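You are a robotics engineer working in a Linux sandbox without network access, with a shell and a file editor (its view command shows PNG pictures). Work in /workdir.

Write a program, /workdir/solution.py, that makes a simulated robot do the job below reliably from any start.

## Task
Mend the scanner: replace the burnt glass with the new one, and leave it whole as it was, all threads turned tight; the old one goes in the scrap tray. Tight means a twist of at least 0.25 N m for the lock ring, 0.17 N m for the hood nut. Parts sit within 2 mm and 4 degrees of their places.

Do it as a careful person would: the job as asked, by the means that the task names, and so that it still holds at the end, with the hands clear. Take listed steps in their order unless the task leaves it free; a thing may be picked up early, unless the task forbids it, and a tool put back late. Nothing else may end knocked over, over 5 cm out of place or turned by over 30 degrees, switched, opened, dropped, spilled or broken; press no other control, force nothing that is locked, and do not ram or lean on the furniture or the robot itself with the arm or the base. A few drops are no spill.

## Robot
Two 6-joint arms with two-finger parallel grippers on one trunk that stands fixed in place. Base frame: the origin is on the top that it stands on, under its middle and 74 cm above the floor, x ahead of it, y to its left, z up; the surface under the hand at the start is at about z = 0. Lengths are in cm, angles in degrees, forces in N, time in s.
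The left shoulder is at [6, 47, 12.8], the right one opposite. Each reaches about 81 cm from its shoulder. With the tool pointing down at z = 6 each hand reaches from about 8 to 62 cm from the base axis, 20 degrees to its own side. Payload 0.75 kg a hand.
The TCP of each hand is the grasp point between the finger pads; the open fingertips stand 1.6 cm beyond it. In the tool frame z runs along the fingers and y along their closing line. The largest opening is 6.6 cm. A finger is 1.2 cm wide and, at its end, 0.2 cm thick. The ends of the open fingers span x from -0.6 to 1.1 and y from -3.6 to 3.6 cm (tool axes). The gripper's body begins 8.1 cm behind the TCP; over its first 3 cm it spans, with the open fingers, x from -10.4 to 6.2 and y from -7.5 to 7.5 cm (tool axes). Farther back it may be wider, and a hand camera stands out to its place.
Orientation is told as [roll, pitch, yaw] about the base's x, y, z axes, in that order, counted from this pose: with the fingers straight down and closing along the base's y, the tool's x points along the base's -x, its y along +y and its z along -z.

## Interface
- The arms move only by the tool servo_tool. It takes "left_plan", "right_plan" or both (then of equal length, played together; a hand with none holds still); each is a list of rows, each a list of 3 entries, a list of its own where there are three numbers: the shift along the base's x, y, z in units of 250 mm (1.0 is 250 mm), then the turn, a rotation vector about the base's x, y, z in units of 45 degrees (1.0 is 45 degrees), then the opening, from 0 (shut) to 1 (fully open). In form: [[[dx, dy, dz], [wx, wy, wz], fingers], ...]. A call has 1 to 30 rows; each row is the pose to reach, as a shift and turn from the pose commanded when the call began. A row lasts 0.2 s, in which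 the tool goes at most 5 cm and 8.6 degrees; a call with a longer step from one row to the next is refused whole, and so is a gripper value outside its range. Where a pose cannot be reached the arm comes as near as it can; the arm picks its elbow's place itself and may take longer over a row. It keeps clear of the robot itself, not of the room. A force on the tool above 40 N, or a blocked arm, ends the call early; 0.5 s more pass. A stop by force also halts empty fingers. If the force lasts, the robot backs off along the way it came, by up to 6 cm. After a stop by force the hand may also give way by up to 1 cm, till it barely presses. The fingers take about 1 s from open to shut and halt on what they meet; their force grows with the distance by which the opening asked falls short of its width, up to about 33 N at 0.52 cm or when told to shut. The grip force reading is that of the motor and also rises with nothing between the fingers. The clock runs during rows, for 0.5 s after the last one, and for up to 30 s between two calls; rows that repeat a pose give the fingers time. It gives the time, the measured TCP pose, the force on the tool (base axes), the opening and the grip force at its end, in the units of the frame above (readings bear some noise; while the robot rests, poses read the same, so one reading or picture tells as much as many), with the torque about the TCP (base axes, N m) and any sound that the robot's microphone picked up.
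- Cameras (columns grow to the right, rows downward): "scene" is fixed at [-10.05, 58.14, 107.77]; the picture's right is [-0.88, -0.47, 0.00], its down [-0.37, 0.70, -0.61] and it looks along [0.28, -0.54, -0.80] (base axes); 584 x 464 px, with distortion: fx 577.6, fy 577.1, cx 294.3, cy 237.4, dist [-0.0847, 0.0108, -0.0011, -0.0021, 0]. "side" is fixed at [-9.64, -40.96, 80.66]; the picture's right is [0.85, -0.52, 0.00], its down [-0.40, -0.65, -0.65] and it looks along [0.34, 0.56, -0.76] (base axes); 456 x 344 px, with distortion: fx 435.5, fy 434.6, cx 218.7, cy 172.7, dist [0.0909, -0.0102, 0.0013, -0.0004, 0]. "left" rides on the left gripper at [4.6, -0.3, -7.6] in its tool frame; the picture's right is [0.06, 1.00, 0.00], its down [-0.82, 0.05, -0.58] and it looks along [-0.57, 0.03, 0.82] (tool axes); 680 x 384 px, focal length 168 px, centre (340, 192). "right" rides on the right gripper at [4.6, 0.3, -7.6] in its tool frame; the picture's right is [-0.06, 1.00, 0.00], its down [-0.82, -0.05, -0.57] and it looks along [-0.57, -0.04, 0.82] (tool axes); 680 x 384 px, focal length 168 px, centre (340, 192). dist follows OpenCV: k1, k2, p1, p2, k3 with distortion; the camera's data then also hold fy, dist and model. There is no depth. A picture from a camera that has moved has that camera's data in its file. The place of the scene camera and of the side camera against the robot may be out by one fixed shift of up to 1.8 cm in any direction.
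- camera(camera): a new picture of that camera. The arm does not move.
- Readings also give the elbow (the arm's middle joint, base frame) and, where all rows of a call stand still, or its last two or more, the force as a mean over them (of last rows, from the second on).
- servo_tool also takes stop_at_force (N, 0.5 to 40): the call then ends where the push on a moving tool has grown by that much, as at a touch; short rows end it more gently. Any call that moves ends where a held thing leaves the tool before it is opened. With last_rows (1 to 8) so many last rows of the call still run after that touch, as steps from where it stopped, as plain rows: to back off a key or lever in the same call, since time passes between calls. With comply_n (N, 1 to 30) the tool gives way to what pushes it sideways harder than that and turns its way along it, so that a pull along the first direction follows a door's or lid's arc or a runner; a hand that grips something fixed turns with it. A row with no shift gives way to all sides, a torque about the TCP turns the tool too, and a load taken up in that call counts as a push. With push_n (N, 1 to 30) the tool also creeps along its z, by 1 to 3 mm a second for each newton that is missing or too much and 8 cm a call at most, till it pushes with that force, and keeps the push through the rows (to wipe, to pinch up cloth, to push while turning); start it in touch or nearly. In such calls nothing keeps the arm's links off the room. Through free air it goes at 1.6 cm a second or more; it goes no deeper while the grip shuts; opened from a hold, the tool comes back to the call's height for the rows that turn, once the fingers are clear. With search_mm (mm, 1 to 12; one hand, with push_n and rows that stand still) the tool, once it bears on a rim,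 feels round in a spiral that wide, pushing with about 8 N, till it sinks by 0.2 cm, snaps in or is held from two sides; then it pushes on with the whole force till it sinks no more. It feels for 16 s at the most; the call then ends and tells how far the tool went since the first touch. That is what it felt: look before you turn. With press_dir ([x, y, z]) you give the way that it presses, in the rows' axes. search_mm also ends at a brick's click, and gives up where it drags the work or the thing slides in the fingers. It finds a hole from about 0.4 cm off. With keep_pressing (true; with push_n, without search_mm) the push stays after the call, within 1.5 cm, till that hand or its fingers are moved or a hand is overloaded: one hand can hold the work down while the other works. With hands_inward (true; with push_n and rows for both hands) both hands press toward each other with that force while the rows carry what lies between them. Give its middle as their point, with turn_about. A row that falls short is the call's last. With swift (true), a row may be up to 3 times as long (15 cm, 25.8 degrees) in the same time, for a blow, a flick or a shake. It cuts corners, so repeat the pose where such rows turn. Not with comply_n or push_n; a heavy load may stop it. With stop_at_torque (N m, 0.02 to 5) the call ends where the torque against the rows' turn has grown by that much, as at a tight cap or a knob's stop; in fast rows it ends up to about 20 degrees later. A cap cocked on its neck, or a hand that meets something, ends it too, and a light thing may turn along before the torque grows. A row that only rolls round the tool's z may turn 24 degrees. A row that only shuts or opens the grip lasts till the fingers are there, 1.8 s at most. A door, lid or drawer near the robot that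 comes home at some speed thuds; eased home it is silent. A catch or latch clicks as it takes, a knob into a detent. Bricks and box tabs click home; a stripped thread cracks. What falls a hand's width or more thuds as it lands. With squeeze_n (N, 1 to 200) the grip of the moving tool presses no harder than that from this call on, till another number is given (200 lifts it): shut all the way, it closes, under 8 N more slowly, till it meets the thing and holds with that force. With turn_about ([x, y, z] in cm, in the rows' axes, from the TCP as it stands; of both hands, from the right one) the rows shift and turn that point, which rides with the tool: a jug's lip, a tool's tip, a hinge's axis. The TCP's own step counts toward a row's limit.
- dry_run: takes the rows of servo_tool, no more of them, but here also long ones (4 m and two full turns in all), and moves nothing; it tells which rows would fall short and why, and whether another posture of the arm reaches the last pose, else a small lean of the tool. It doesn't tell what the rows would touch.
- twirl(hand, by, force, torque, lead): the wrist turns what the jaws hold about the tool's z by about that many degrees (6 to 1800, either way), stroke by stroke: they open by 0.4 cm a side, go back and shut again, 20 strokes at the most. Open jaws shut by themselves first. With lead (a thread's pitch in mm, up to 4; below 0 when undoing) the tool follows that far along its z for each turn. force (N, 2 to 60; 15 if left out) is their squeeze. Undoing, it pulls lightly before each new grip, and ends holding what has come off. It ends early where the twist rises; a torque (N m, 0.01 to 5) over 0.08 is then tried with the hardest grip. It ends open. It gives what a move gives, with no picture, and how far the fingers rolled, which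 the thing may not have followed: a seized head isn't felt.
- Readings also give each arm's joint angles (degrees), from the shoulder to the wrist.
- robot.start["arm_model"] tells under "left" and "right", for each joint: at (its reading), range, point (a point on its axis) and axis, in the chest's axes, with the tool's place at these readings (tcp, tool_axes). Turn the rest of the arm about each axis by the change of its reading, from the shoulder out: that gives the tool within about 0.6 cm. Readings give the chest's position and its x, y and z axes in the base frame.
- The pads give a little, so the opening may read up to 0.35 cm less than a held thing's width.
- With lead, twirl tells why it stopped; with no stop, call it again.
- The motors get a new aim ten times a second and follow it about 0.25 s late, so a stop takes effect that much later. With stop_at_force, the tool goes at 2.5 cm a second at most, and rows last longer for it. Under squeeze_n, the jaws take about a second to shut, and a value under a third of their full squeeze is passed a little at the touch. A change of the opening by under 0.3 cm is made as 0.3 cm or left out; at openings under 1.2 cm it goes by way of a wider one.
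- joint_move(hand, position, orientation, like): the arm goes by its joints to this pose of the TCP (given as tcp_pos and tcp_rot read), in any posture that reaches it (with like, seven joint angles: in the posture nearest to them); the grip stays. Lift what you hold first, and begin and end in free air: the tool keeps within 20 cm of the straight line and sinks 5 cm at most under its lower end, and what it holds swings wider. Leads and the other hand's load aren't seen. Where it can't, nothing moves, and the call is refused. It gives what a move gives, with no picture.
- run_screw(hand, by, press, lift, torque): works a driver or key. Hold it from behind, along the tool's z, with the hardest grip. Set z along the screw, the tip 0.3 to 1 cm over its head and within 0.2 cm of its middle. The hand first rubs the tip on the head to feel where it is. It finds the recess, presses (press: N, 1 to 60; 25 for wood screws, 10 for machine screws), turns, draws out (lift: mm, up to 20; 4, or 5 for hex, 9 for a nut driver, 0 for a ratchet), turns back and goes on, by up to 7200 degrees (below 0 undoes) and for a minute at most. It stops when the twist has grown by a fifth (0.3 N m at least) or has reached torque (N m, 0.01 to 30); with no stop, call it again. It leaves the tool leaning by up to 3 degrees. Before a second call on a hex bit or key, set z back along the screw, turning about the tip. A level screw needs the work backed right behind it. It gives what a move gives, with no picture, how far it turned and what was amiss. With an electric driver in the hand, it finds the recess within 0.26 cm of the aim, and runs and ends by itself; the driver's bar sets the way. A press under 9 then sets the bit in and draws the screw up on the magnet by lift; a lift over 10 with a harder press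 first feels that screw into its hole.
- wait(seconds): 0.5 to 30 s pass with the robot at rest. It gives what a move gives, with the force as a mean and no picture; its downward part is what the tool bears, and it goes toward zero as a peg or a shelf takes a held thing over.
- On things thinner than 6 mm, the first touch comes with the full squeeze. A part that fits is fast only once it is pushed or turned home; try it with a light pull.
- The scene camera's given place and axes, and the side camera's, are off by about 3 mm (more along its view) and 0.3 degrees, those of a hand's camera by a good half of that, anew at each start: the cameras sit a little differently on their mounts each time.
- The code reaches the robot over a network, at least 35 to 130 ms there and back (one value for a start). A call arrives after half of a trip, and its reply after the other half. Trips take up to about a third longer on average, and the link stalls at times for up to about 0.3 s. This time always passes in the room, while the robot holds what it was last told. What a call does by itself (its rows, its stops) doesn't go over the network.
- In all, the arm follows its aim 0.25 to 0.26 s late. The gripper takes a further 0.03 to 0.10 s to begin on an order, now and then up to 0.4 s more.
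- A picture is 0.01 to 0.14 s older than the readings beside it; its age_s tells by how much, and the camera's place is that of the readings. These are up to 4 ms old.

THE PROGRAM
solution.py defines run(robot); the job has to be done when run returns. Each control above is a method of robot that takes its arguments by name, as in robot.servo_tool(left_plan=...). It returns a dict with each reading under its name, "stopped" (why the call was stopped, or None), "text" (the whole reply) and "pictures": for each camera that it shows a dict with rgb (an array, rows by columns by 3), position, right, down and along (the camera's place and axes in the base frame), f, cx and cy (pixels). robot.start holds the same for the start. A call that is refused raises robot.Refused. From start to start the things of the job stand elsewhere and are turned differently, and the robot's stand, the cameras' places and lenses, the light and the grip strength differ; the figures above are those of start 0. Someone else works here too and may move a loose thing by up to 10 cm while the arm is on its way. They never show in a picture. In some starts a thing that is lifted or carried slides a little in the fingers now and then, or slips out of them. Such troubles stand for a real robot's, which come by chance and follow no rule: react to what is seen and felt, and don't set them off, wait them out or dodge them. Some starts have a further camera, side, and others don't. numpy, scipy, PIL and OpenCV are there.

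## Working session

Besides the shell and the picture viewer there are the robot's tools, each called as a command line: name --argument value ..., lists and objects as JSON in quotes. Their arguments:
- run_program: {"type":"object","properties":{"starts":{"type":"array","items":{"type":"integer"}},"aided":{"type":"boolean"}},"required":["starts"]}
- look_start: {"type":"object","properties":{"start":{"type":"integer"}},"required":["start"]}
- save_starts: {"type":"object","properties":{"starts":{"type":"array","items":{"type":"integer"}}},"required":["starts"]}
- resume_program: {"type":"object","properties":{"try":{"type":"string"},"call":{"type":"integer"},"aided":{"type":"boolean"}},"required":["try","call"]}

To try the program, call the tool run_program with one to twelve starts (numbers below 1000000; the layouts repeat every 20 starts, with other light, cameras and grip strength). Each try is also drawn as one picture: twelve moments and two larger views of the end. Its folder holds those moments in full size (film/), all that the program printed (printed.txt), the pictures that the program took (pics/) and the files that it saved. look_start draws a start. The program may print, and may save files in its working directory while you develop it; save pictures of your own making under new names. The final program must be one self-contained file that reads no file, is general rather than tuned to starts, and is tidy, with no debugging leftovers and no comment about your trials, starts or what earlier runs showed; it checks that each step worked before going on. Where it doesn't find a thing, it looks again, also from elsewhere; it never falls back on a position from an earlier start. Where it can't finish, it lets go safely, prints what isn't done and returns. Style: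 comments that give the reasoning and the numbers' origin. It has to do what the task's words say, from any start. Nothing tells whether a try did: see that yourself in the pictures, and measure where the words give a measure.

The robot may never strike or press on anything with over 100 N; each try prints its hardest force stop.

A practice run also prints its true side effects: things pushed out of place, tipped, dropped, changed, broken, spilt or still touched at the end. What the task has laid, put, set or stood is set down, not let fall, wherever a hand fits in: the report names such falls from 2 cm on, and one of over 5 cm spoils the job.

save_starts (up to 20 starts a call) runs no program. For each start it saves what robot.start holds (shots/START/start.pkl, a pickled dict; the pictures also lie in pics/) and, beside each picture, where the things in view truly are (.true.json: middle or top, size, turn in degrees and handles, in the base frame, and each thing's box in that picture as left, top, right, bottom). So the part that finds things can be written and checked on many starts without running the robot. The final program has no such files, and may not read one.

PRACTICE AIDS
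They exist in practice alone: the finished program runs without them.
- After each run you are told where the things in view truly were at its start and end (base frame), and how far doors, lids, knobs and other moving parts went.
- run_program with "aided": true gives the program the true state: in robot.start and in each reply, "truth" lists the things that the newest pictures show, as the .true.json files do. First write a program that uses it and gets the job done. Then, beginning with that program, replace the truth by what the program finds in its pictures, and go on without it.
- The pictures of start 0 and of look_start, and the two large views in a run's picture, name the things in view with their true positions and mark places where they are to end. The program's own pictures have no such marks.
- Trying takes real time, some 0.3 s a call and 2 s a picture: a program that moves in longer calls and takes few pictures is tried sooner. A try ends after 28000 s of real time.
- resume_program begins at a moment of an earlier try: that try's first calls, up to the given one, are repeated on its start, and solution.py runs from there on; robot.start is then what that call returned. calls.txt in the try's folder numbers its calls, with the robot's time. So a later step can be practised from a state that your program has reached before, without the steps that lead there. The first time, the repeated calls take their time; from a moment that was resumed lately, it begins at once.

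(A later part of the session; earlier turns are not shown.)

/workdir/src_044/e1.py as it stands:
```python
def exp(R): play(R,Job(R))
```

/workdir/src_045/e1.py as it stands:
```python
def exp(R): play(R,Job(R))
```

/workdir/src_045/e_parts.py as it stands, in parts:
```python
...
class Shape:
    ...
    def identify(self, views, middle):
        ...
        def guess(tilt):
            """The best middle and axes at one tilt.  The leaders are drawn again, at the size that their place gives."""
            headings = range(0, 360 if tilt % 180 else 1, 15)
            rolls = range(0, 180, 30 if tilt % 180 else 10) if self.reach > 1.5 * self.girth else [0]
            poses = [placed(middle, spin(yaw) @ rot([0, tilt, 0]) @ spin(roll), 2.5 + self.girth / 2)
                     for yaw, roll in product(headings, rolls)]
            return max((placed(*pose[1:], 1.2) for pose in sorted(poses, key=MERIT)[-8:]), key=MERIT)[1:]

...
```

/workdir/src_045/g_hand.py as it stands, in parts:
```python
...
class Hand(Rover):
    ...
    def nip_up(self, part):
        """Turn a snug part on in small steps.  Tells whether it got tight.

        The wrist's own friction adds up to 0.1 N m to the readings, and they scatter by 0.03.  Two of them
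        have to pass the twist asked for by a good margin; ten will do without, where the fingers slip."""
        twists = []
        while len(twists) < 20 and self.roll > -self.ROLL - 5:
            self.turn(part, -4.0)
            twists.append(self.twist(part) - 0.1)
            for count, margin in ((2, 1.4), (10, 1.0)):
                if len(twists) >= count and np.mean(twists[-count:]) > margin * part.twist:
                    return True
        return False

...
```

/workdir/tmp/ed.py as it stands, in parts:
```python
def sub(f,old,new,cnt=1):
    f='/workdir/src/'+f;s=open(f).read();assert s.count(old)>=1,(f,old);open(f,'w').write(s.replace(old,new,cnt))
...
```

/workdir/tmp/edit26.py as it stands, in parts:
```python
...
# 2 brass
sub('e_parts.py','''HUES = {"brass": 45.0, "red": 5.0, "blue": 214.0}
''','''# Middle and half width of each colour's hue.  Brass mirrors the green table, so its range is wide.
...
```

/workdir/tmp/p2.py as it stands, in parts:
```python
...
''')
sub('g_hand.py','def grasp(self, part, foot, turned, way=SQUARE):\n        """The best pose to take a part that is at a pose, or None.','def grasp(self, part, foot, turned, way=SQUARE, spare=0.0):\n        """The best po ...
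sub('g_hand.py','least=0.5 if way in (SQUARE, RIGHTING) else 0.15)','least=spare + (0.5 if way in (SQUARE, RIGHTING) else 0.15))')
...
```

run_program --starts '[128,137,145,150,151,154,146,147,148,149]' --aided true

```text
start 128: the program ran to its end; ended at 168 s after 148 calls; force stops 0; side effects: none; picture: runs/047_start128/film.png
truly, at the start (base frame, cm): new glass middle [21.2, 16.2, 0.8], turned 74.0 degrees; seal ring middle [19.5, 0.0, 8.8], turned -90.0 degrees; air hood middle [19.5, 0.0, 9.4], turned -90.0 degrees; lock ring middle [19.5, 0.0, 8.3], turned -90.0 degrees; hood nut middle [19.5, 7.0, 8.0], turned -90.0 degrees; hood nut middle [19.5, -7.0, 8.0], turned -90.0 degrees; burnt glass middle [19.5, 0.0, 8.0], turned -90.0 degrees; scrap tray top [19.9, -31.1, 0.4], turned -78.0 degrees; leaflet middle [45.0, 1.1, 13.3], turned -81.0 degrees; scrap tray middle [19.9, -31.1, 1.3], turned -78.0 degrees
truly, at the end (base frame, cm): new glass middle [21.2, 16.2, 0.8], turned 74.0 degrees; air hood middle [19.5, 0.0, 9.4], turned -90.0 degrees; lock ring middle [19.5, 0.0, 8.3], turned -90.0 degrees; hood nut middle [19.5, 7.0, 8.0], turned -67.0 degrees; hood nut middle [19.5, -7.0, 8.0], turned -76.0 degrees; burnt glass middle [19.5, 0.0, 8.0], turned -90.0 degrees; scrap tray top [19.9, -31.1, 0.4], turned -78.0 degrees; leaflet middle [45.0, 1.1, 13.3], turned -81.0 degrees; scrap tray middle [19.9, -31.1, 1.3], turned -78.0 degrees
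hood nut left on [0.15 0.18 0.17 0.22 0.29 0.36 0.35 0.34 0.21 0.31 0.38 0.4  0.47 0.45 0.3  0.22 0.29 0.43 0.46 0.4  0.34 0.3  0.29 0.38 0.44 0.43 0.26 0.31]
hood nut left off [0.44 0.43 0.36 0.33 0.26 0.23 0.15 0.18 0.13 0.13 0.14 0.06 0.09 0.07 0.07 0.06]
hood nut right on [0.13 0.11 0.17 0.16 0.24 0.27 0.34 0.38 0.34 0.47 0.33 0.4  0.32 0.24 0.31 0.4  0.47 0.37 0.36 0.29 0.3  0.38 0.43 0.43 0.39 0.23 0.32 0.39]
hood nut right off [0.24 0.36 0.46 0.46 0.35 0.33 0.26 0.18 0.18 0.13 0.09 0.12 0.07 0.03 0.06 0.06]

start 137: the program ran to its end; ended at 126 s after 128 calls; force stops 0; side effects: none; picture: runs/047_start137/film.png
truly, at the start (base frame, cm): new glass middle [11.1, 15.4, 0.8], turned -43.0 degrees; seal ring middle [24.5, 10.0, 8.8], turned -90.0 degrees; air hood middle [24.5, 10.0, 9.4], turned -90.0 degrees; lock ring middle [24.5, 10.0, 8.3], turned -90.0 degrees; hood nut middle [24.5, 17.0, 8.0], turned -90.0 degrees; hood nut middle [24.5, 3.0, 8.0], turned -90.0 degrees; burnt glass middle [24.5, 10.0, 8.0], turned -90.0 degrees; scrap tray top [19.9, -22.5, 0.4], turned -70.0 degrees; leaflet middle [52.5, 17.5, 13.3], turned -84.0 degrees; scrap tray middle [19.9, -22.5, 1.3], turned -70.0 degrees
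truly, at the end (base frame, cm): new glass middle [11.1, 15.4, 0.8], turned -43.0 degrees; seal ring middle [24.5, 10.0, 8.8], turned -90.0 degrees; air hood middle [24.5, 10.0, 9.4], turned -90.0 degrees; lock ring middle [24.5, 10.0, 8.3], turned -90.0 degrees; hood nut middle [24.5, 17.0, 8.0], turned -95.0 degrees; hood nut middle [24.5, 3.0, 8.0], turned -82.0 degrees; burnt glass middle [24.5, 10.0, 8.0], turned -90.0 degrees; scrap tray top [19.9, -22.5, 0.4], turned -70.0 degrees; scrap tray middle [19.9, -22.5, 1.3], turned -70.0 degrees; leaflet middle [52.5, 17.5, 13.3], turned -84.0 degrees
hood nut left on [0.08 0.18 0.23 0.15 0.27 0.32 0.33 0.33 0.4  0.51 0.47 0.53 0.43 0.38 0.31 0.2  0.45 0.47 0.45 0.4  0.34 0.33 0.41 0.48 0.45 0.39 0.32 0.31]
hood nut left off [0.34 0.47 0.41 0.32 0.32 0.28 0.37 0.38 0.44 0.38 0.36 0.25 0.19 0.15 0.13 0.14]
hood nut left on [0.1  0.14 0.18 0.23 0.26 0.35 0.36 0.42 0.46 0.43 0.42 0.36 0.29 0.37 0.45 0.47 0.4  0.35 0.3  0.29 0.43 0.41 0.42 0.34 0.28 0.29 0.45 0.47]
hood nut left off [0.33 0.27 0.32 0.33 0.49 0.41 0.34 0.29 0.26 0.19 0.17 0.15 0.12 0.07 0.07 0.04]

start 145: the program ran to its end; ended at 160 s after 147 calls; force stops 0; side effects: none; picture: runs/047_start145/film.png
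truly, at the start (base frame, cm): new glass middle [11.0, 13.7, 0.8], turned -162.0 degrees; seal ring middle [14.5, 0.0, 8.8], turned -90.0 degrees; air hood middle [14.5, 0.0, 9.4], turned -90.0 degrees; lock ring middle [14.5, 0.0, 8.3], turned -90.0 degrees; hood nut middle [14.5, 7.0, 8.0], turned -90.0 degrees; hood nut middle [14.5, -7.0, 8.0], turned -90.0 degrees; burnt glass middle [14.5, 0.0, 8.0], turned -90.0 degrees; scrap tray top [35.0, -25.0, 0.4], turned -86.0 degrees; leaflet middle [38.9, 16.8, 13.3], turned -101.0 degrees; scrap tray middle [35.0, -25.0, 1.3], turned -86.0 degrees
truly, at the end (base frame, cm): new glass middle [11.0, 13.7, 0.8], turned -162.0 degrees; air hood middle [14.5, 0.0, 9.4], turned -90.0 degrees; hood nut middle [14.5, 7.0, 8.0], turned -121.0 degrees; hood nut middle [14.5, -7.0, 8.0], turned -75.0 degrees; scrap tray top [35.0, -25.0, 0.4], turned -86.0 degrees; scrap tray middle [35.0, -25.0, 1.3], turned -86.0 degrees; leaflet middle [38.9, 16.8, 13.3], turned -101.0 degrees
hood nut left on [0.13 0.12 0.14 0.22 0.24 0.28 0.37 0.33 0.45 0.52 0.55 0.53 0.46 0.38 0.28 0.38 0.47 0.51 0.43 0.42 0.26 0.36 0.45 0.47 0.48 0.37 0.3  0.27]
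hood nut left off [0.33 0.36 0.41 0.38 0.35 0.22 0.26 0.35 0.48 0.32 0.35 0.26 0.26 0.34 0.41 0.37]
hood nut right on [0.13 0.13 0.18 0.2  0.21 0.3  0.27 0.32 0.42 0.38 0.44 0.36 0.25 0.31 0.32 0.4  0.47 0.39 0.31 0.29 0.27 0.36 0.41 0.36 0.33 0.31 0.3  0.38]
hood nut right off [0.28 0.32 0.35 0.41 0.39 0.33 0.26 0.2  0.16 0.15 0.11 0.06 0.09 0.14 0.08 0.06]

start 150: the program ran to its end; ended at 139 s after 139 calls; force stops 0; side effects: none; picture: runs/047_start150/film.png
truly, at the start (base frame, cm): new glass middle [0.9, 19.3, 0.8], turned -155.0 degrees; air hood middle [14.5, 10.0, 9.4], turned -90.0 degrees; lock ring middle [14.5, 10.0, 8.3], turned -90.0 degrees; hood nut middle [14.5, 17.0, 8.0], turned -90.0 degrees; hood nut middle [14.5, 3.0, 8.0], turned -90.0 degrees; burnt glass middle [14.5, 10.0, 8.0], turned -90.0 degrees; scrap tray top [29.4, -18.3, 0.4], turned -104.0 degrees; leaflet middle [39.5, 13.8, 13.3], turned -94.0 degrees; scrap tray middle [29.4, -18.3, 1.3], turned -104.0 degrees
truly, at the end (base frame, cm): new glass middle [0.9, 19.3, 0.8], turned -155.0 degrees; air hood middle [14.5, 10.0, 9.4], turned -90.0 degrees; lock ring middle [14.5, 10.0, 8.3], turned -90.0 degrees; hood nut middle [14.5, 17.0, 8.0], turned -68.0 degrees; hood nut middle [14.5, 3.0, 8.0], turned -73.0 degrees; burnt glass middle [14.5, 10.0, 8.0], turned -90.0 degrees; scrap tray top [29.4, -18.3, 0.4], turned -104.0 degrees; leaflet middle [39.5, 13.8, 13.3], turned -94.0 degrees; scrap tray middle [29.4, -18.3, 1.3], turned -104.0 degrees
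hood nut left on [0.12 0.13 0.19 0.19 0.25 0.33 0.34 0.23 0.3  0.35 0.4  0.48 0.46 0.38 0.26 0.25 0.33 0.42 0.41 0.36 0.29 0.25 0.33 0.47 0.42 0.38 0.32 0.25]
hood nut left off [0.39 0.44 0.42 0.33 0.26 0.22 0.17 0.16 0.12 0.16 0.11 0.1  0.04 0.02 0.08 0.09]
hood nut left on [0.06 0.11 0.18 0.19 0.23 0.2  0.27 0.37 0.39 0.41 0.45 0.35 0.36 0.29 0.27 0.34 0.47 0.38 0.33 0.27 0.21 0.38 0.41 0.44 0.4  0.28 0.25 0.36]
hood nut left off [0.27 0.32 0.42 0.38 0.35 0.26 0.2  0.17 0.18 0.13 0.14 0.09 0.1  0.07 0.04 0.1 ]

start 151: the program ran to its end; ended at 137 s after 135 calls; force stops 0; side effects: none; picture: runs/047_start151/film.png
truly, at the start (base frame, cm): new glass middle [14.8, 26.6, 0.8], turned -142.0 degrees; air hood middle [14.5, 10.0, 9.4], turned -90.0 degrees; lock ring middle [14.5, 10.0, 8.3], turned -90.0 degrees; hood nut middle [14.5, 17.0, 8.0], turned -90.0 degrees; hood nut middle [14.5, 3.0, 8.0], turned -90.0 degrees; burnt glass middle [14.5, 10.0, 8.0], turned -90.0 degrees; scrap tray top [29.9, -21.3, 0.4], turned -110.0 degrees; leaflet middle [38.7, 15.7, 13.3], turned -101.0 degrees; scrap tray middle [29.9, -21.3, 1.3], turned -110.0 degrees
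truly, at the end (base frame, cm): new glass middle [14.8, 26.6, 0.8], turned -142.0 degrees; air hood middle [14.5, 10.0, 9.4], turned -90.0 degrees; lock ring middle [14.5, 10.0, 8.3], turned -90.0 degrees; hood nut middle [14.5, 17.0, 8.0], turned -67.0 degrees; hood nut middle [14.5, 3.0, 8.0], turned -73.0 degrees; scrap tray top [29.9, -21.3, 0.4], turned -110.0 degrees; leaflet middle [38.7, 15.7, 13.3], turned -101.0 degrees; scrap tray middle [29.9, -21.3, 1.3], turned -110.0 degrees
hood nut left on [0.13 0.13 0.15 0.18 0.24 0.32 0.29 0.29 0.25 0.36 0.39 0.47 0.43 0.34 0.3  0.17 0.31 0.42 0.42 0.34 0.3  0.23 0.29 0.43 0.41 0.32 0.3  0.2 ]
hood nut left off [0.37 0.41 0.4  0.34 0.22 0.2  0.19 0.14 0.08 0.13 0.07 0.12 0.08 0.11 0.04 0.05]
hood nut left on [0.13 0.14 0.14 0.21 0.22 0.3  0.24 0.32 0.36 0.4  0.42 0.45 0.34 0.32 0.25 0.36 0.39 0.43 0.36 0.33 0.2  0.3  0.42 0.42 0.38 0.31 0.22 0.27]
hood nut left off [0.26 0.37 0.42 0.38 0.31 0.27 0.22 0.15 0.12 0.11 0.06 0.07 0.08 0.03 0.04 0.04]

start 154: the program ran to its end; ended at 156 s after 132 calls; force stops 0; side effects: none; picture: runs/047_start154/film.png
truly, at the start (base frame, cm): new glass middle [27.0, 27.0, 0.8], turned -175.0 degrees; seal ring middle [34.5, 0.0, 8.8], turned -90.0 degrees; air hood middle [34.5, 0.0, 9.4], turned -90.0 degrees; lock ring middle [34.5, 0.0, 8.3], turned -90.0 degrees; hood nut middle [34.5, 7.0, 8.0], turned -90.0 degrees; hood nut middle [34.5, -7.0, 8.0], turned -90.0 degrees; burnt glass middle [34.5, 0.0, 8.0], turned -90.0 degrees; scrap tray top [47.3, -32.2, 0.4], turned -80.0 degrees; leaflet middle [60.5, 7.3, 13.3], turned -96.0 degrees; scrap tray middle [47.3, -32.2, 1.3], turned -80.0 degrees
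truly, at the end (base frame, cm): new glass middle [27.0, 27.0, 0.8], turned -175.0 degrees; seal ring middle [34.5, 0.0, 8.8], turned -90.0 degrees; air hood middle [34.5, 0.0, 9.4], turned -90.0 degrees; lock ring middle [34.5, 0.0, 8.3], turned -90.0 degrees; hood nut middle [34.5, 7.0, 8.0], turned -67.0 degrees; hood nut middle [34.5, -7.0, 8.0], turned -65.0 degrees; burnt glass middle [34.5, 0.0, 8.0], turned -90.0 degrees; scrap tray top [47.3, -32.2, 0.4], turned -80.0 degrees; leaflet middle [60.5, 7.3, 13.3], turned -96.0 degrees; scrap tray middle [47.3, -32.2, 1.3], turned -80.0 degrees
hood nut left on [0.13 0.15 0.2  0.23 0.28 0.27 0.35 0.32 0.24 0.33 0.4  0.39 0.44 0.34 0.32 0.2  0.33 0.38 0.37 0.36 0.32 0.21 0.29 0.44 0.39 0.34 0.32 0.24]
hood nut left off [0.39 0.42 0.33 0.3  0.26 0.22 0.16 0.18 0.13 0.08 0.08 0.1  0.06 0.08 0.05 0.08]
hood nut right on [0.18 0.12 0.17 0.2  0.25 0.3  0.39 0.34 0.28 0.29 0.36 0.43 0.46 0.33 0.32 0.28 0.27 0.36 0.43 0.35 0.3  0.3  0.26 0.35 0.45 0.35 0.29 0.28]
hood nut right off [0.4  0.43 0.37 0.34 0.22 0.13 0.16 0.13 0.13 0.11 0.08 0.07 0.07 0.03 0.05 0.07]

start 146: the program ran to its end; ended at 129 s after 129 calls; force stops 0; side effects: none; picture: runs/047_start146/film.png
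truly, at the start (base frame, cm): new glass middle [11.7, 22.7, 0.8], turned -103.0 degrees; seal ring middle [29.5, 10.0, 8.8], turned -90.0 degrees; air hood middle [29.5, 10.0, 9.4], turned -90.0 degrees; lock ring middle [29.5, 10.0, 8.3], turned -90.0 degrees; hood nut middle [29.5, 17.0, 8.0], turned -90.0 degrees; hood nut middle [29.5, 3.0, 8.0], turned -90.0 degrees; burnt glass middle [29.5, 10.0, 8.0], turned -90.0 degrees; scrap tray top [31.3, -20.1, 0.4], turned -111.0 degrees; leaflet middle [53.4, 23.9, 13.3], turned -71.0 degrees; scrap tray middle [31.3, -20.1, 1.3], turned -111.0 degrees
truly, at the end (base frame, cm): new glass middle [11.7, 22.7, 0.8], turned -103.0 degrees; air hood middle [29.5, 10.0, 9.4], turned -90.0 degrees; lock ring middle [29.5, 10.0, 8.3], turned -90.0 degrees; hood nut middle [29.5, 17.0, 8.0], turned -68.0 degrees; hood nut middle [29.5, 3.0, 8.0], turned -77.0 degrees; scrap tray top [31.3, -20.1, 0.4], turned -111.0 degrees; scrap tray middle [31.3, -20.1, 1.3], turned -111.0 degrees; leaflet middle [53.4, 23.9, 13.3], turned -71.0 degrees
hood nut left on [0.11 0.13 0.15 0.23 0.25 0.35 0.34 0.29 0.29 0.34 0.44 0.4  0.44 0.41 0.33 0.24 0.35 0.42 0.44 0.37 0.3  0.25 0.28 0.42 0.44 0.45 0.33 0.33]
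hood nut left off [0.38 0.44 0.34 0.35 0.28 0.23 0.18 0.16 0.15 0.13 0.1  0.1  0.09 0.09 0.08 0.08]
hood nut left on [0.13 0.13 0.17 0.19 0.28 0.3  0.36 0.37 0.43 0.46 0.47 0.32 0.27 0.27 0.3  0.48 0.38 0.37 0.33 0.26 0.37 0.43 0.43 0.36 0.32 0.26 0.39 0.42]
hood nut left off [0.29 0.28 0.32 0.44 0.37 0.34 0.31 0.24 0.2  0.16 0.09 0.1  0.09 0.11 0.07 0.03]

start 147: the program ran to its end; ended at 153 s after 140 calls; force stops 0; side effects: none; picture: runs/047_start147/film.png
truly, at the start (base frame, cm): new glass middle [20.5, 9.0, 0.8], turned -71.0 degrees; seal ring middle [29.5, 5.0, 8.8], turned -90.0 degrees; air hood middle [29.5, 5.0, 9.4], turned -90.0 degrees; lock ring middle [29.5, 5.0, 8.3], turned -90.0 degrees; hood nut middle [29.5, 12.0, 8.0], turned -90.0 degrees; hood nut middle [29.5, -2.0, 8.0], turned -90.0 degrees; burnt glass middle [29.5, 5.0, 8.0], turned -90.0 degrees; scrap tray top [29.6, -16.6, 0.4], turned -148.0 degrees; scrap tray middle [29.6, -16.6, 1.3], turned -148.0 degrees; leaflet middle [54.4, 18.3, 13.3], turned -91.0 degrees
truly, at the end (base frame, cm): new glass middle [20.5, 9.0, 0.8], turned -71.0 degrees; seal ring middle [29.5, 5.0, 8.8], turned -90.0 degrees; air hood middle [29.5, 5.0, 9.4], turned -90.0 degrees; lock ring middle [29.5, 5.0, 8.3], turned -90.0 degrees; hood nut middle [29.5, 12.0, 8.0], turned -67.0 degrees; hood nut middle [29.5, -2.0, 8.0], turned -62.0 degrees; burnt glass middle [29.5, 5.0, 8.0], turned -90.0 degrees; scrap tray top [29.6, -16.6, 0.4], turned -148.0 degrees; scrap tray middle [29.6, -16.6, 1.3], turned -148.0 degrees; leaflet middle [54.4, 18.3, 13.3], turned -91.0 degrees
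hood nut left on [0.12 0.11 0.15 0.19 0.24 0.32 0.37 0.31 0.28 0.37 0.37 0.45 0.42 0.39 0.32 0.23 0.29 0.39 0.48 0.39 0.3  0.25 0.29 0.46 0.45 0.36 0.3  0.21]
hood nut left off [0.41 0.43 0.37 0.3  0.24 0.2  0.16 0.13 0.08 0.11 0.09 0.07 0.05 0.07 0.06 0.08]
hood nut right on [0.13 0.15 0.18 0.22 0.25 0.3  0.37 0.38 0.33 0.28 0.2  0.3  0.43 0.42 0.34 0.33 0.22 0.32 0.38 0.41 0.37 0.35 0.23 0.29 0.41 0.44 0.37 0.3 ]
hood nut right off [0.43 0.38 0.24 0.2  0.21 0.15 0.14 0.08 0.08 0.09 0.04 0.05 0.07 0.05 0.04 0.05]

start 148: the program ran to its end; ended at 165 s after 159 calls; force stops 0; side effects: none; picture: runs/047_start148/film.png
truly, at the start (base frame, cm): new glass middle [21.2, 16.2, 0.8], turned 74.0 degrees; seal ring middle [19.5, 0.0, 8.8], turned -90.0 degrees; air hood middle [19.5, 0.0, 9.4], turned -90.0 degrees; lock ring middle [19.5, 0.0, 8.3], turned -90.0 degrees; hood nut middle [19.5, 7.0, 8.0], turned -90.0 degrees; hood nut middle [19.5, -7.0, 8.0], turned -90.0 degrees; burnt glass middle [19.5, 0.0, 8.0], turned -90.0 degrees; scrap tray top [19.9, -31.1, 0.4], turned -78.0 degrees; leaflet middle [45.0, 1.1, 13.3], turned -81.0 degrees; scrap tray middle [19.9, -31.1, 1.3], turned -78.0 degrees
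truly, at the end (base frame, cm): new glass middle [21.2, 16.2, 0.8], turned 74.0 degrees; air hood middle [19.5, 0.0, 9.4], turned -90.0 degrees; lock ring middle [19.5, 0.0, 8.3], turned -90.0 degrees; hood nut middle [19.5, 7.0, 8.0], turned -66.0 degrees; hood nut middle [19.5, -7.0, 8.0], turned -75.0 degrees; burnt glass middle [19.5, 0.0, 8.0], turned -90.0 degrees; scrap tray top [19.9, -31.1, 0.4], turned -78.0 degrees; leaflet middle [45.0, 1.1, 13.3], turned -81.0 degrees; scrap tray middle [19.9, -31.1, 1.3], turned -78.0 degrees
hood nut left on [0.13 0.14 0.19 0.19 0.22 0.35 0.33 0.29 0.2  0.3  0.39 0.41 0.46 0.34 0.28 0.28 0.32 0.41 0.38 0.37 0.34 0.25 0.29 0.43 0.4  0.38 0.3  0.29]
hood nut left off [0.42 0.42 0.37 0.3  0.26 0.18 0.15 0.14 0.11 0.14 0.08 0.11 0.07 0.04 0.08 0.06]
hood nut right on [0.08 0.13 0.14 0.19 0.24 0.28 0.29 0.32 0.4  0.45 0.38 0.35 0.27 0.24 0.31 0.4  0.45 0.37 0.29 0.18 0.3  0.39 0.44 0.34 0.31 0.24 0.29 0.44]
hood nut right off [0.31 0.27 0.4  0.41 0.38 0.3  0.26 0.18 0.19 0.1  0.13 0.08 0.08 0.02 0.04 0.1 ]

start 149: the program ran to its end; ended at 145 s after 150 calls; force stops 0; side effects: none; picture: runs/047_start149/film.png
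truly, at the start (base frame, cm): new glass middle [13.0, 32.7, 0.8], turned 48.0 degrees; seal ring middle [14.5, 5.0, 8.8], turned -90.0 degrees; air hood middle [14.5, 5.0, 9.4], turned -90.0 degrees; lock ring middle [14.5, 5.0, 8.3], turned -90.0 degrees; hood nut middle [14.5, 12.0, 8.0], turned -90.0 degrees; hood nut middle [14.5, -2.0, 8.0], turned -90.0 degrees; burnt glass middle [14.5, 5.0, 8.0], turned -90.0 degrees; scrap tray top [25.9, -21.2, 0.4], turned -92.0 degrees; leaflet middle [43.0, 20.2, 13.3], turned -87.0 degrees; scrap tray middle [25.9, -21.2, 1.3], turned -92.0 degrees
truly, at the end (base frame, cm): new glass middle [13.0, 32.7, 0.8], turned 48.0 degrees; air hood middle [14.5, 5.0, 9.4], turned -90.0 degrees; lock ring middle [14.5, 5.0, 8.3], turned -90.0 degrees; hood nut middle [14.5, 12.0, 8.0], turned -69.0 degrees; hood nut middle [14.5, -2.0, 8.0], turned -71.0 degrees; scrap tray top [25.9, -21.2, 0.4], turned -92.0 degrees; scrap tray middle [25.9, -21.2, 1.3], turned -92.0 degrees; leaflet middle [43.0, 20.2, 13.3], turned -87.0 degrees
hood nut left on [0.12 0.14 0.17 0.22 0.26 0.3  0.26 0.32 0.36 0.4  0.43 0.48 0.36 0.3  0.32 0.32 0.48 0.45 0.38 0.28 0.34 0.3  0.35 0.39 0.38 0.33 0.22 0.35]
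hood nut left off [0.33 0.4  0.41 0.33 0.27 0.24 0.17 0.15 0.14 0.15 0.07 0.08 0.08 0.09 0.06 0.05]
hood nut right on [0.08 0.14 0.13 0.24 0.22 0.32 0.24 0.36 0.33 0.35 0.4  0.4  0.34 0.33 0.27 0.3  0.44 0.39 0.34 0.32 0.31 0.28 0.39 0.4  0.36 0.32 0.23 0.34]
hood nut right off [0.31 0.41 0.39 0.35 0.28 0.23 0.19 0.17 0.13 0.07 0.05 0.08 0.08 0.02 0.09 0.08]
```

```bash
cd /workdir/tmp; cat > p4.py <<'E'
from ed import *
sub('g_hand.py','''        The wrist's own friction adds up to 0.1 N m to the readings, and they scatter by 0.03.  Two of them
        have to pass the twist asked for by a good margin; ten will do without, where the fingers slip."""''','''        The wrist's own friction adds up to 0.1 N m to the readings, and they scatter by 0.03.  Two of them have
        to pass the twist asked for by four times that; ten will do without, where the fingers slip on a nut."""''')
sub('g_hand.py','''((2, 1.4), (10, 1.0)):
                if len(twists) >= count and np.mean(twists[-count:]) > margin * part.twist:''','''((2, 0.12), (10, 0.0)):
                if len(twists) >= count and np.mean(twists[-count:]) > part.twist + margin:''')
sub('e_parts.py','"""The best middle and axes at one tilt.  The leaders are drawn again, at the size that their place gives."""','"""The best middle and axes at one tilt.  The leaders are drawn again, sized for their places."""')
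E
python3 p4.py; cd ..; ./final.sh; awk 'length>120' solution.py; ./build.sh e1.py
```

```text
  2154  14205 112834 solution.py
```

run_program --starts '[158,159,160,161,162,163,164,165,166,167,168,169]' --aided true

```text
start 158: the program ran to its end; ended at 1195 s after 719 calls; force stops 0; side effects: none; picture: runs/048_start158/film.png
truly, at the start (base frame, cm): new glass middle [21.2, 30.0, 0.8], turned 28.0 degrees; seal ring middle [29.5, 0.0, 8.8], turned -90.0 degrees; air hood middle [29.5, 0.0, 9.4], turned -90.0 degrees; lock ring middle [29.5, 0.0, 8.3], turned -90.0 degrees; hood nut middle [29.5, 7.0, 8.0], turned -90.0 degrees; hood nut middle [29.5, -7.0, 8.0], turned -90.0 degrees; burnt glass middle [29.5, 0.0, 8.0], turned -90.0 degrees; scrap tray top [28.7, -33.8, 0.4], turned -117.0 degrees; leaflet middle [47.1, 4.0, 13.3], turned -81.0 degrees; scrap tray middle [28.7, -33.8, 1.3], turned -117.0 degrees
truly, at the end (base frame, cm): new glass middle [29.5, 0.0, 8.0], turned 18.0 degrees; seal ring middle [29.4, -0.1, 8.8], turned -78.0 degrees; air hood middle [29.4, 0.0, 9.4], turned -90.0 degrees; lock ring middle [29.5, 0.0, 8.3], turned -49.0 degrees; hood nut middle [29.5, 7.0, 8.0], turned -44.0 degrees; hood nut middle [29.5, -7.0, 8.0], turned 167.0 degrees; burnt glass middle [28.4, -33.9, 1.2], turned -106.0 degrees; scrap tray top [28.7, -33.8, 0.4], turned -117.0 degrees; scrap tray middle [28.7, -33.8, 1.3], turned -117.0 degrees
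Setback: the new glass is not where it was

start 159: the program ran to its end; ended at 974 s after 615 calls; force stops 0; side effects: none; picture: runs/048_start159/film.png
truly, at the start (base frame, cm): new glass middle [9.5, 19.6, 0.8], turned 42.0 degrees; air hood middle [14.5, 5.0, 9.4], turned -90.0 degrees; lock ring middle [14.5, 5.0, 8.3], turned -90.0 degrees; hood nut middle [14.5, 12.0, 8.0], turned -90.0 degrees; hood nut middle [14.5, -2.0, 8.0], turned -90.0 degrees; burnt glass middle [14.5, 5.0, 8.0], turned -90.0 degrees; scrap tray top [14.1, -21.4, 0.4], turned -95.0 degrees; leaflet middle [39.4, 7.0, 13.3], turned -91.0 degrees; scrap tray middle [14.1, -21.4, 1.3], turned -95.0 degrees
truly, at the end (base frame, cm): new glass middle [14.5, 5.0, 8.0], turned 41.0 degrees; air hood middle [14.5, 5.1, 9.4], turned -90.0 degrees; lock ring middle [14.5, 5.0, 8.3], turned -160.0 degrees; hood nut middle [14.5, 12.0, 8.0], turned 145.0 degrees; hood nut middle [14.5, -2.0, 8.0], turned 152.0 degrees; burnt glass middle [14.0, -21.5, 1.2], turned -59.0 degrees; scrap tray top [14.1, -21.4, 0.4], turned -95.0 degrees; scrap tray middle [14.1, -21.4, 1.3], turned -95.0 degrees; leaflet middle [39.4, 7.0, 13.3], turned -91.0 degrees

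start 160: the program ran to its end; ended at 1008 s after 579 calls; force stops 0; side effects: none; picture: runs/048_start160/film.png
truly, at the start (base frame, cm): new glass middle [37.8, 1.2, 0.8], turned -105.0 degrees; seal ring middle [24.5, 5.0, 8.8], turned -90.0 degrees; air hood middle [24.5, 5.0, 9.4], turned -90.0 degrees; lock ring middle [24.5, 5.0, 8.3], turned -90.0 degrees; hood nut middle [24.5, 12.0, 8.0], turned -90.0 degrees; hood nut middle [24.5, -2.0, 8.0], turned -90.0 degrees; burnt glass middle [24.5, 5.0, 8.0], turned -90.0 degrees; scrap tray top [23.7, -16.5, 0.4], turned -131.0 degrees; scrap tray middle [23.7, -16.5, 1.3], turned -131.0 degrees; leaflet middle [54.2, -3.1, 13.3], turned -93.0 degrees
truly, at the end (base frame, cm): new glass middle [24.5, 5.1, 8.0], turned -121.0 degrees; seal ring middle [24.6, 5.1, 8.8], turned -91.0 degrees; air hood middle [24.5, 5.0, 9.4], turned -90.0 degrees; lock ring middle [24.5, 5.0, 8.3], turned 19.0 degrees; hood nut middle [24.5, 12.0, 8.0], turned 134.0 degrees; hood nut middle [24.5, -2.0, 8.0], turned 139.0 degrees; burnt glass middle [23.6, -16.7, 1.2], turned -74.0 degrees; scrap tray top [23.7, -16.5, 0.4], turned -131.0 degrees; scrap tray middle [23.7, -16.5, 1.3], turned -131.0 degrees
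Setback: stopped in row 21 (left hand): the held thing left the tool; the commanded pose is now the measured one

start 161: the program ran to its end; ended at 1121 s after 642 calls; force stops 0; side effects: none; picture: runs/048_start161/film.png
truly, at the start (base frame, cm): new glass middle [18.7, 15.1, 0.8], turned -151.0 degrees; seal ring middle [19.5, -5.0, 8.8], turned -90.0 degrees; air hood middle [19.5, -5.0, 9.4], turned -90.0 degrees; lock ring middle [19.5, -5.0, 8.3], turned -90.0 degrees; hood nut middle [19.5, 2.0, 8.0], turned -90.0 degrees; hood nut middle [19.5, -12.0, 8.0], turned -90.0 degrees; burnt glass middle [19.5, -5.0, 8.0], turned -90.0 degrees; scrap tray top [37.2, -36.4, 0.4], turned -76.0 degrees; leaflet middle [43.5, 3.4, 13.3], turned -103.0 degrees; scrap tray middle [37.2, -36.4, 1.3], turned -76.0 degrees
truly, at the end (base frame, cm): new glass middle [19.4, -5.0, 8.0], turned -122.0 degrees; seal ring middle [19.4, -5.1, 8.8], turned 104.0 degrees; air hood middle [19.5, -5.1, 9.4], turned -90.0 degrees; lock ring middle [19.5, -5.0, 8.3], turned 155.0 degrees; hood nut middle [19.5, 2.0, 8.0], turned 150.0 degrees; hood nut middle [19.5, -12.0, 8.0], turned 157.0 degrees; burnt glass middle [37.3, -36.3, 1.2], turned -118.0 degrees; scrap tray top [37.3, -36.4, 0.4], turned -76.0 degrees; scrap tray middle [37.3, -36.4, 1.3], turned -76.0 degrees
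Setback: stopped in row 7 (right hand): the held thing left the tool; the commanded pose is now the measured one
Setback: stopped in row 13 (right hand): the held thing left the tool; the commanded pose is now the measured one

start 162: the program ran to its end; ended at 1073 s after 658 calls; force stops 0; side effects: none; picture: runs/048_start162/film.png
truly, at the start (base frame, cm): new glass middle [17.2, 23.1, 0.8], turned 24.0 degrees; seal ring middle [14.5, 5.0, 8.8], turned -90.0 degrees; air hood middle [14.5, 5.0, 9.4], turned -90.0 degrees; lock ring middle [14.5, 5.0, 8.3], turned -90.0 degrees; hood nut middle [14.5, 12.0, 8.0], turned -90.0 degrees; hood nut middle [14.5, -2.0, 8.0], turned -90.0 degrees; burnt glass middle [14.5, 5.0, 8.0], turned -90.0 degrees; scrap tray top [13.8, -20.8, 0.4], turned -100.0 degrees; leaflet middle [37.5, 8.1, 13.3], turned -108.0 degrees; scrap tray middle [13.8, -20.8, 1.3], turned -100.0 degrees
truly, at the end (base frame, cm): new glass middle [14.5, 5.1, 8.0], turned 8.0 degrees; seal ring middle [14.5, 5.1, 8.8], turned -106.0 degrees; air hood middle [14.6, 4.9, 9.4], turned -90.0 degrees; lock ring middle [14.5, 5.0, 8.3], turned -37.0 degrees; hood nut middle [14.5, 12.0, 8.0], turned -176.0 degrees; hood nut middle [14.5, -2.0, 8.0], turned 106.0 degrees; burnt glass middle [14.2, -18.6, 1.2], turned -60.0 degrees; scrap tray top [13.8, -20.8, 0.4], turned -100.0 degrees; leaflet middle [37.5, 8.1, 13.3], turned -108.0 degrees; scrap tray middle [13.8, -20.8, 1.3], turned -100.0 degrees
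Setback: the fingers do not hold the burnt glass

start 163: the program ran to its end; ended at 1148 s after 710 calls; force stops 0; side effects: none; picture: runs/048_start163/film.png
truly, at the start (base frame, cm): new glass middle [18.3, 28.1, 0.8], turned 143.0 degrees; seal ring middle [24.5, 10.0, 8.8], turned -90.0 degrees; air hood middle [24.5, 10.0, 9.4], turned -90.0 degrees; lock ring middle [24.5, 10.0, 8.3], turned -90.0 degrees; hood nut middle [24.5, 17.0, 8.0], turned -90.0 degrees; hood nut middle [24.5, 3.0, 8.0], turned -90.0 degrees; burnt glass middle [24.5, 10.0, 8.0], turned -90.0 degrees; scrap tray top [24.0, -22.3, 0.4], turned -67.0 degrees; leaflet middle [50.9, 16.4, 13.3], turned -96.0 degrees; scrap tray middle [24.0, -22.3, 1.3], turned -67.0 degrees
truly, at the end (base frame, cm): new glass middle [24.5, 10.1, 8.0], turned 173.0 degrees; seal ring middle [24.5, 10.1, 8.8], turned 105.0 degrees; air hood middle [24.5, 10.1, 9.4], turned -89.0 degrees; lock ring middle [24.5, 10.0, 8.3], turned 38.0 degrees; hood nut middle [24.5, 17.0, 8.0], turned -50.0 degrees; hood nut middle [24.5, 3.0, 8.0], turned 108.0 degrees; burnt glass middle [24.4, -22.4, 1.2], turned -14.0 degrees; scrap tray top [24.1, -22.2, 0.4], turned -67.0 degrees; scrap tray middle [24.1, -22.2, 1.3], turned -67.0 degrees; leaflet middle [50.9, 16.4, 13.3], turned -96.0 degrees
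Setback: stopped in row 8 (left hand): the held thing left the tool; the commanded pose is now the measured one
Setback: stopped in row 6 (left hand): the held thing left the tool; the commanded pose is now the measured one

start 164: the program ran to its end; ended at 1103 s after 625 calls; force stops 0; side effects: none; picture: runs/048_start164/film.png
truly, at the start (base frame, cm): new glass middle [31.6, 24.2, 0.8], turned -156.0 degrees; seal ring middle [24.5, 0.0, 8.8], turned -90.0 degrees; air hood middle [24.5, 0.0, 9.4], turned -90.0 degrees; lock ring middle [24.5, 0.0, 8.3], turned -90.0 degrees; hood nut middle [24.5, 7.0, 8.0], turned -90.0 degrees; hood nut middle [24.5, -7.0, 8.0], turned -90.0 degrees; burnt glass middle [24.5, 0.0, 8.0], turned -90.0 degrees; scrap tray top [44.7, -24.7, 0.4], turned -120.0 degrees; leaflet middle [49.4, 9.5, 13.3], turned -100.0 degrees; scrap tray middle [44.7, -24.7, 1.3], turned -120.0 degrees
truly, at the end (base frame, cm): new glass middle [24.5, 0.0, 8.0], turned -157.0 degrees; seal ring middle [24.5, 0.1, 8.8], turned -120.0 degrees; air hood middle [24.5, 0.1, 9.4], turned -90.0 degrees; lock ring middle [24.5, 0.0, 8.3], turned -42.0 degrees; hood nut middle [24.5, 7.0, 8.0], turned 96.0 degrees; hood nut middle [24.5, -7.0, 8.0], turned -15.0 degrees; burnt glass middle [44.7, -24.9, 1.2], turned -105.0 degrees; scrap tray top [44.8, -24.7, 0.4], turned -120.0 degrees; scrap tray middle [44.8, -24.7, 1.3], turned -120.0 degrees; leaflet middle [49.4, 9.5, 13.3], turned -100.0 degrees

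start 165: the program ran to its end; ended at 1022 s after 635 calls; force stops 0; side effects: none; picture: runs/048_start165/film.png
truly, at the start (base frame, cm): new glass middle [11.0, 13.7, 0.8], turned -162.0 degrees; seal ring middle [14.5, 0.0, 8.8], turned -90.0 degrees; air hood middle [14.5, 0.0, 9.4], turned -90.0 degrees; lock ring middle [14.5, 0.0, 8.3], turned -90.0 degrees; hood nut middle [14.5, 7.0, 8.0], turned -90.0 degrees; hood nut middle [14.5, -7.0, 8.0], turned -90.0 degrees; burnt glass middle [14.5, 0.0, 8.0], turned -90.0 degrees; scrap tray top [35.0, -25.0, 0.4], turned -86.0 degrees; leaflet middle [38.9, 16.8, 13.3], turned -101.0 degrees; scrap tray middle [35.0, -25.0, 1.3], turned -86.0 degrees
truly, at the end (base frame, cm): new glass middle [14.5, 0.1, 8.0], turned -118.0 degrees; seal ring middle [14.5, 0.1, 8.8], turned -106.0 degrees; air hood middle [14.4, 0.1, 9.4], turned -90.0 degrees; lock ring middle [14.5, 0.0, 8.3], turned -84.0 degrees; hood nut middle [14.5, 7.0, 8.0], turned 147.0 degrees; hood nut middle [14.5, -7.0, 8.0], turned -44.0 degrees; burnt glass middle [35.2, -25.0, 1.2], turned -91.0 degrees; scrap tray top [35.0, -25.0, 0.4], turned -86.0 degrees; leaflet middle [38.9, 16.8, 13.3], turned -101.0 degrees; scrap tray middle [35.0, -25.0, 1.3], turned -86.0 degrees

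start 166: the program ran to its end; ended at 1074 s after 585 calls; force stops 0; side effects: none; picture: runs/048_start166/film.png
truly, at the start (base frame, cm): new glass middle [11.7, 22.7, 0.8], turned -103.0 degrees; seal ring middle [29.5, 10.0, 8.8], turned -90.0 degrees; air hood middle [29.5, 10.0, 9.4], turned -90.0 degrees; lock ring middle [29.5, 10.0, 8.3], turned -90.0 degrees; hood nut middle [29.5, 17.0, 8.0], turned -90.0 degrees; hood nut middle [29.5, 3.0, 8.0], turned -90.0 degrees; burnt glass middle [29.5, 10.0, 8.0], turned -90.0 degrees; scrap tray top [31.3, -20.1, 0.4], turned -111.0 degrees; leaflet middle [53.4, 23.9, 13.3], turned -71.0 degrees; scrap tray middle [31.3, -20.1, 1.3], turned -111.0 degrees
truly, at the end (base frame, cm): new glass middle [29.5, 10.0, 8.0], turned -14.0 degrees; air hood middle [29.5, 10.0, 9.4], turned -90.0 degrees; lock ring middle [29.5, 10.0, 8.3], turned -69.0 degrees; hood nut middle [29.5, 17.0, 8.0], turned 126.0 degrees; hood nut middle [29.5, 3.0, 8.0], turned 169.0 degrees; burnt glass middle [31.3, -19.9, 1.2], turned -165.0 degrees; scrap tray top [31.3, -20.1, 0.4], turned -111.0 degrees; leaflet middle [53.4, 23.9, 13.3], turned -71.0 degrees; scrap tray middle [31.3, -20.1, 1.3], turned -111.0 degrees

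start 167: the program ran to its end; ended at 1131 s after 647 calls; force stops 0; side effects: none; picture: runs/048_start167/film.png
truly, at the start (base frame, cm): new glass middle [20.5, 9.0, 0.8], turned -71.0 degrees; seal ring middle [29.5, 5.0, 8.8], turned -90.0 degrees; air hood middle [29.5, 5.0, 9.4], turned -90.0 degrees; lock ring middle [29.5, 5.0, 8.3], turned -90.0 degrees; hood nut middle [29.5, 12.0, 8.0], turned -90.0 degrees; hood nut middle [29.5, -2.0, 8.0], turned -90.0 degrees; burnt glass middle [29.5, 5.0, 8.0], turned -90.0 degrees; scrap tray top [29.6, -16.6, 0.4], turned -148.0 degrees; scrap tray middle [29.6, -16.6, 1.3], turned -148.0 degrees; leaflet middle [54.4, 18.2, 13.3], turned -91.0 degrees
truly, at the end (base frame, cm): new glass middle [29.5, 5.0, 8.0], turned -116.0 degrees; seal ring middle [29.5, 5.0, 8.8], turned 136.0 degrees; air hood middle [29.5, 5.1, 9.4], turned -90.0 degrees; lock ring middle [29.5, 5.0, 8.3], turned -34.0 degrees; hood nut middle [29.5, 12.0, 8.0], turned 129.0 degrees; hood nut middle [29.5, -2.0, 8.0], turned 71.0 degrees; burnt glass middle [29.9, -16.8, 1.2], turned -106.0 degrees; scrap tray top [29.7, -16.6, 0.4], turned -148.0 degrees; leaflet middle [54.4, 18.2, 13.3], turned -91.0 degrees; scrap tray middle [29.7, -16.6, 1.3], turned -148.0 degrees
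Setback: stopped in row 7 (left hand): the held thing left the tool; the commanded pose is now the measured one

start 168: the program ran to its end; ended at 1049 s after 651 calls; force stops 0; side effects: none; picture: runs/048_start168/film.png
truly, at the start (base frame, cm): new glass middle [21.2, 16.2, 0.8], turned 74.0 degrees; seal ring middle [19.5, 0.0, 8.8], turned -90.0 degrees; air hood middle [19.5, 0.0, 9.4], turned -90.0 degrees; lock ring middle [19.5, 0.0, 8.3], turned -90.0 degrees; hood nut middle [19.5, 7.0, 8.0], turned -90.0 degrees; hood nut middle [19.5, -7.0, 8.0], turned -90.0 degrees; burnt glass middle [19.5, 0.0, 8.0], turned -90.0 degrees; scrap tray top [19.9, -31.1, 0.4], turned -78.0 degrees; leaflet middle [45.0, 1.1, 13.3], turned -81.0 degrees; scrap tray middle [19.9, -31.1, 1.3], turned -78.0 degrees
truly, at the end (base frame, cm): new glass middle [19.5, 0.0, 8.0], turned 119.0 degrees; seal ring middle [19.5, 0.0, 8.8], turned 120.0 degrees; air hood middle [19.6, 0.1, 9.4], turned -90.0 degrees; lock ring middle [19.5, 0.0, 8.3], turned 27.0 degrees; hood nut middle [19.5, 7.0, 8.0], turned -177.0 degrees; hood nut middle [19.5, -7.0, 8.0], turned -25.0 degrees; burnt glass middle [19.7, -31.1, 1.2], turned -90.0 degrees; scrap tray top [19.9, -31.1, 0.4], turned -78.0 degrees; scrap tray middle [19.9, -31.1, 1.3], turned -78.0 degrees
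Setback: the lock ring is not where it was

start 169: the program ran to its end; ended at 1249 s after 781 calls; force stops 0; side effects: none; picture: runs/048_start169/film.png
truly, at the start (base frame, cm): new glass middle [13.0, 32.7, 0.8], turned 48.0 degrees; air hood middle [14.5, 5.0, 9.4], turned -90.0 degrees; lock ring middle [14.5, 5.0, 8.3], turned -90.0 degrees; hood nut middle [14.5, 12.0, 8.0], turned -90.0 degrees; hood nut middle [14.5, -2.0, 8.0], turned -90.0 degrees; burnt glass middle [14.5, 5.0, 8.0], turned -90.0 degrees; scrap tray top [25.9, -21.2, 0.4], turned -92.0 degrees; leaflet middle [43.0, 20.2, 13.3], turned -87.0 degrees; scrap tray middle [25.9, -21.2, 1.3], turned -92.0 degrees
truly, at the end (base frame, cm): new glass middle [14.5, 5.0, 8.0], turned 78.0 degrees; air hood middle [14.5, 5.0, 9.4], turned -90.0 degrees; lock ring middle [14.5, 5.0, 8.3], turned -172.0 degrees; hood nut middle [14.5, 12.0, 8.0], turned -66.0 degrees; hood nut middle [14.5, -2.0, 8.0], turned 135.0 degrees; burnt glass middle [26.1, -21.4, 1.2], turned -93.0 degrees; scrap tray top [25.9, -21.2, 0.4], turned -92.0 degrees; leaflet middle [43.0, 20.2, 13.3], turned -87.0 degrees; scrap tray middle [25.9, -21.2, 1.3], turned -92.0 degrees
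Setback: stopped in row 5 (left hand): the held thing left the tool; the commanded pose is now the measured one
Setback: the fingers do not hold the burnt glass
Setback: the hood is not where it was
```

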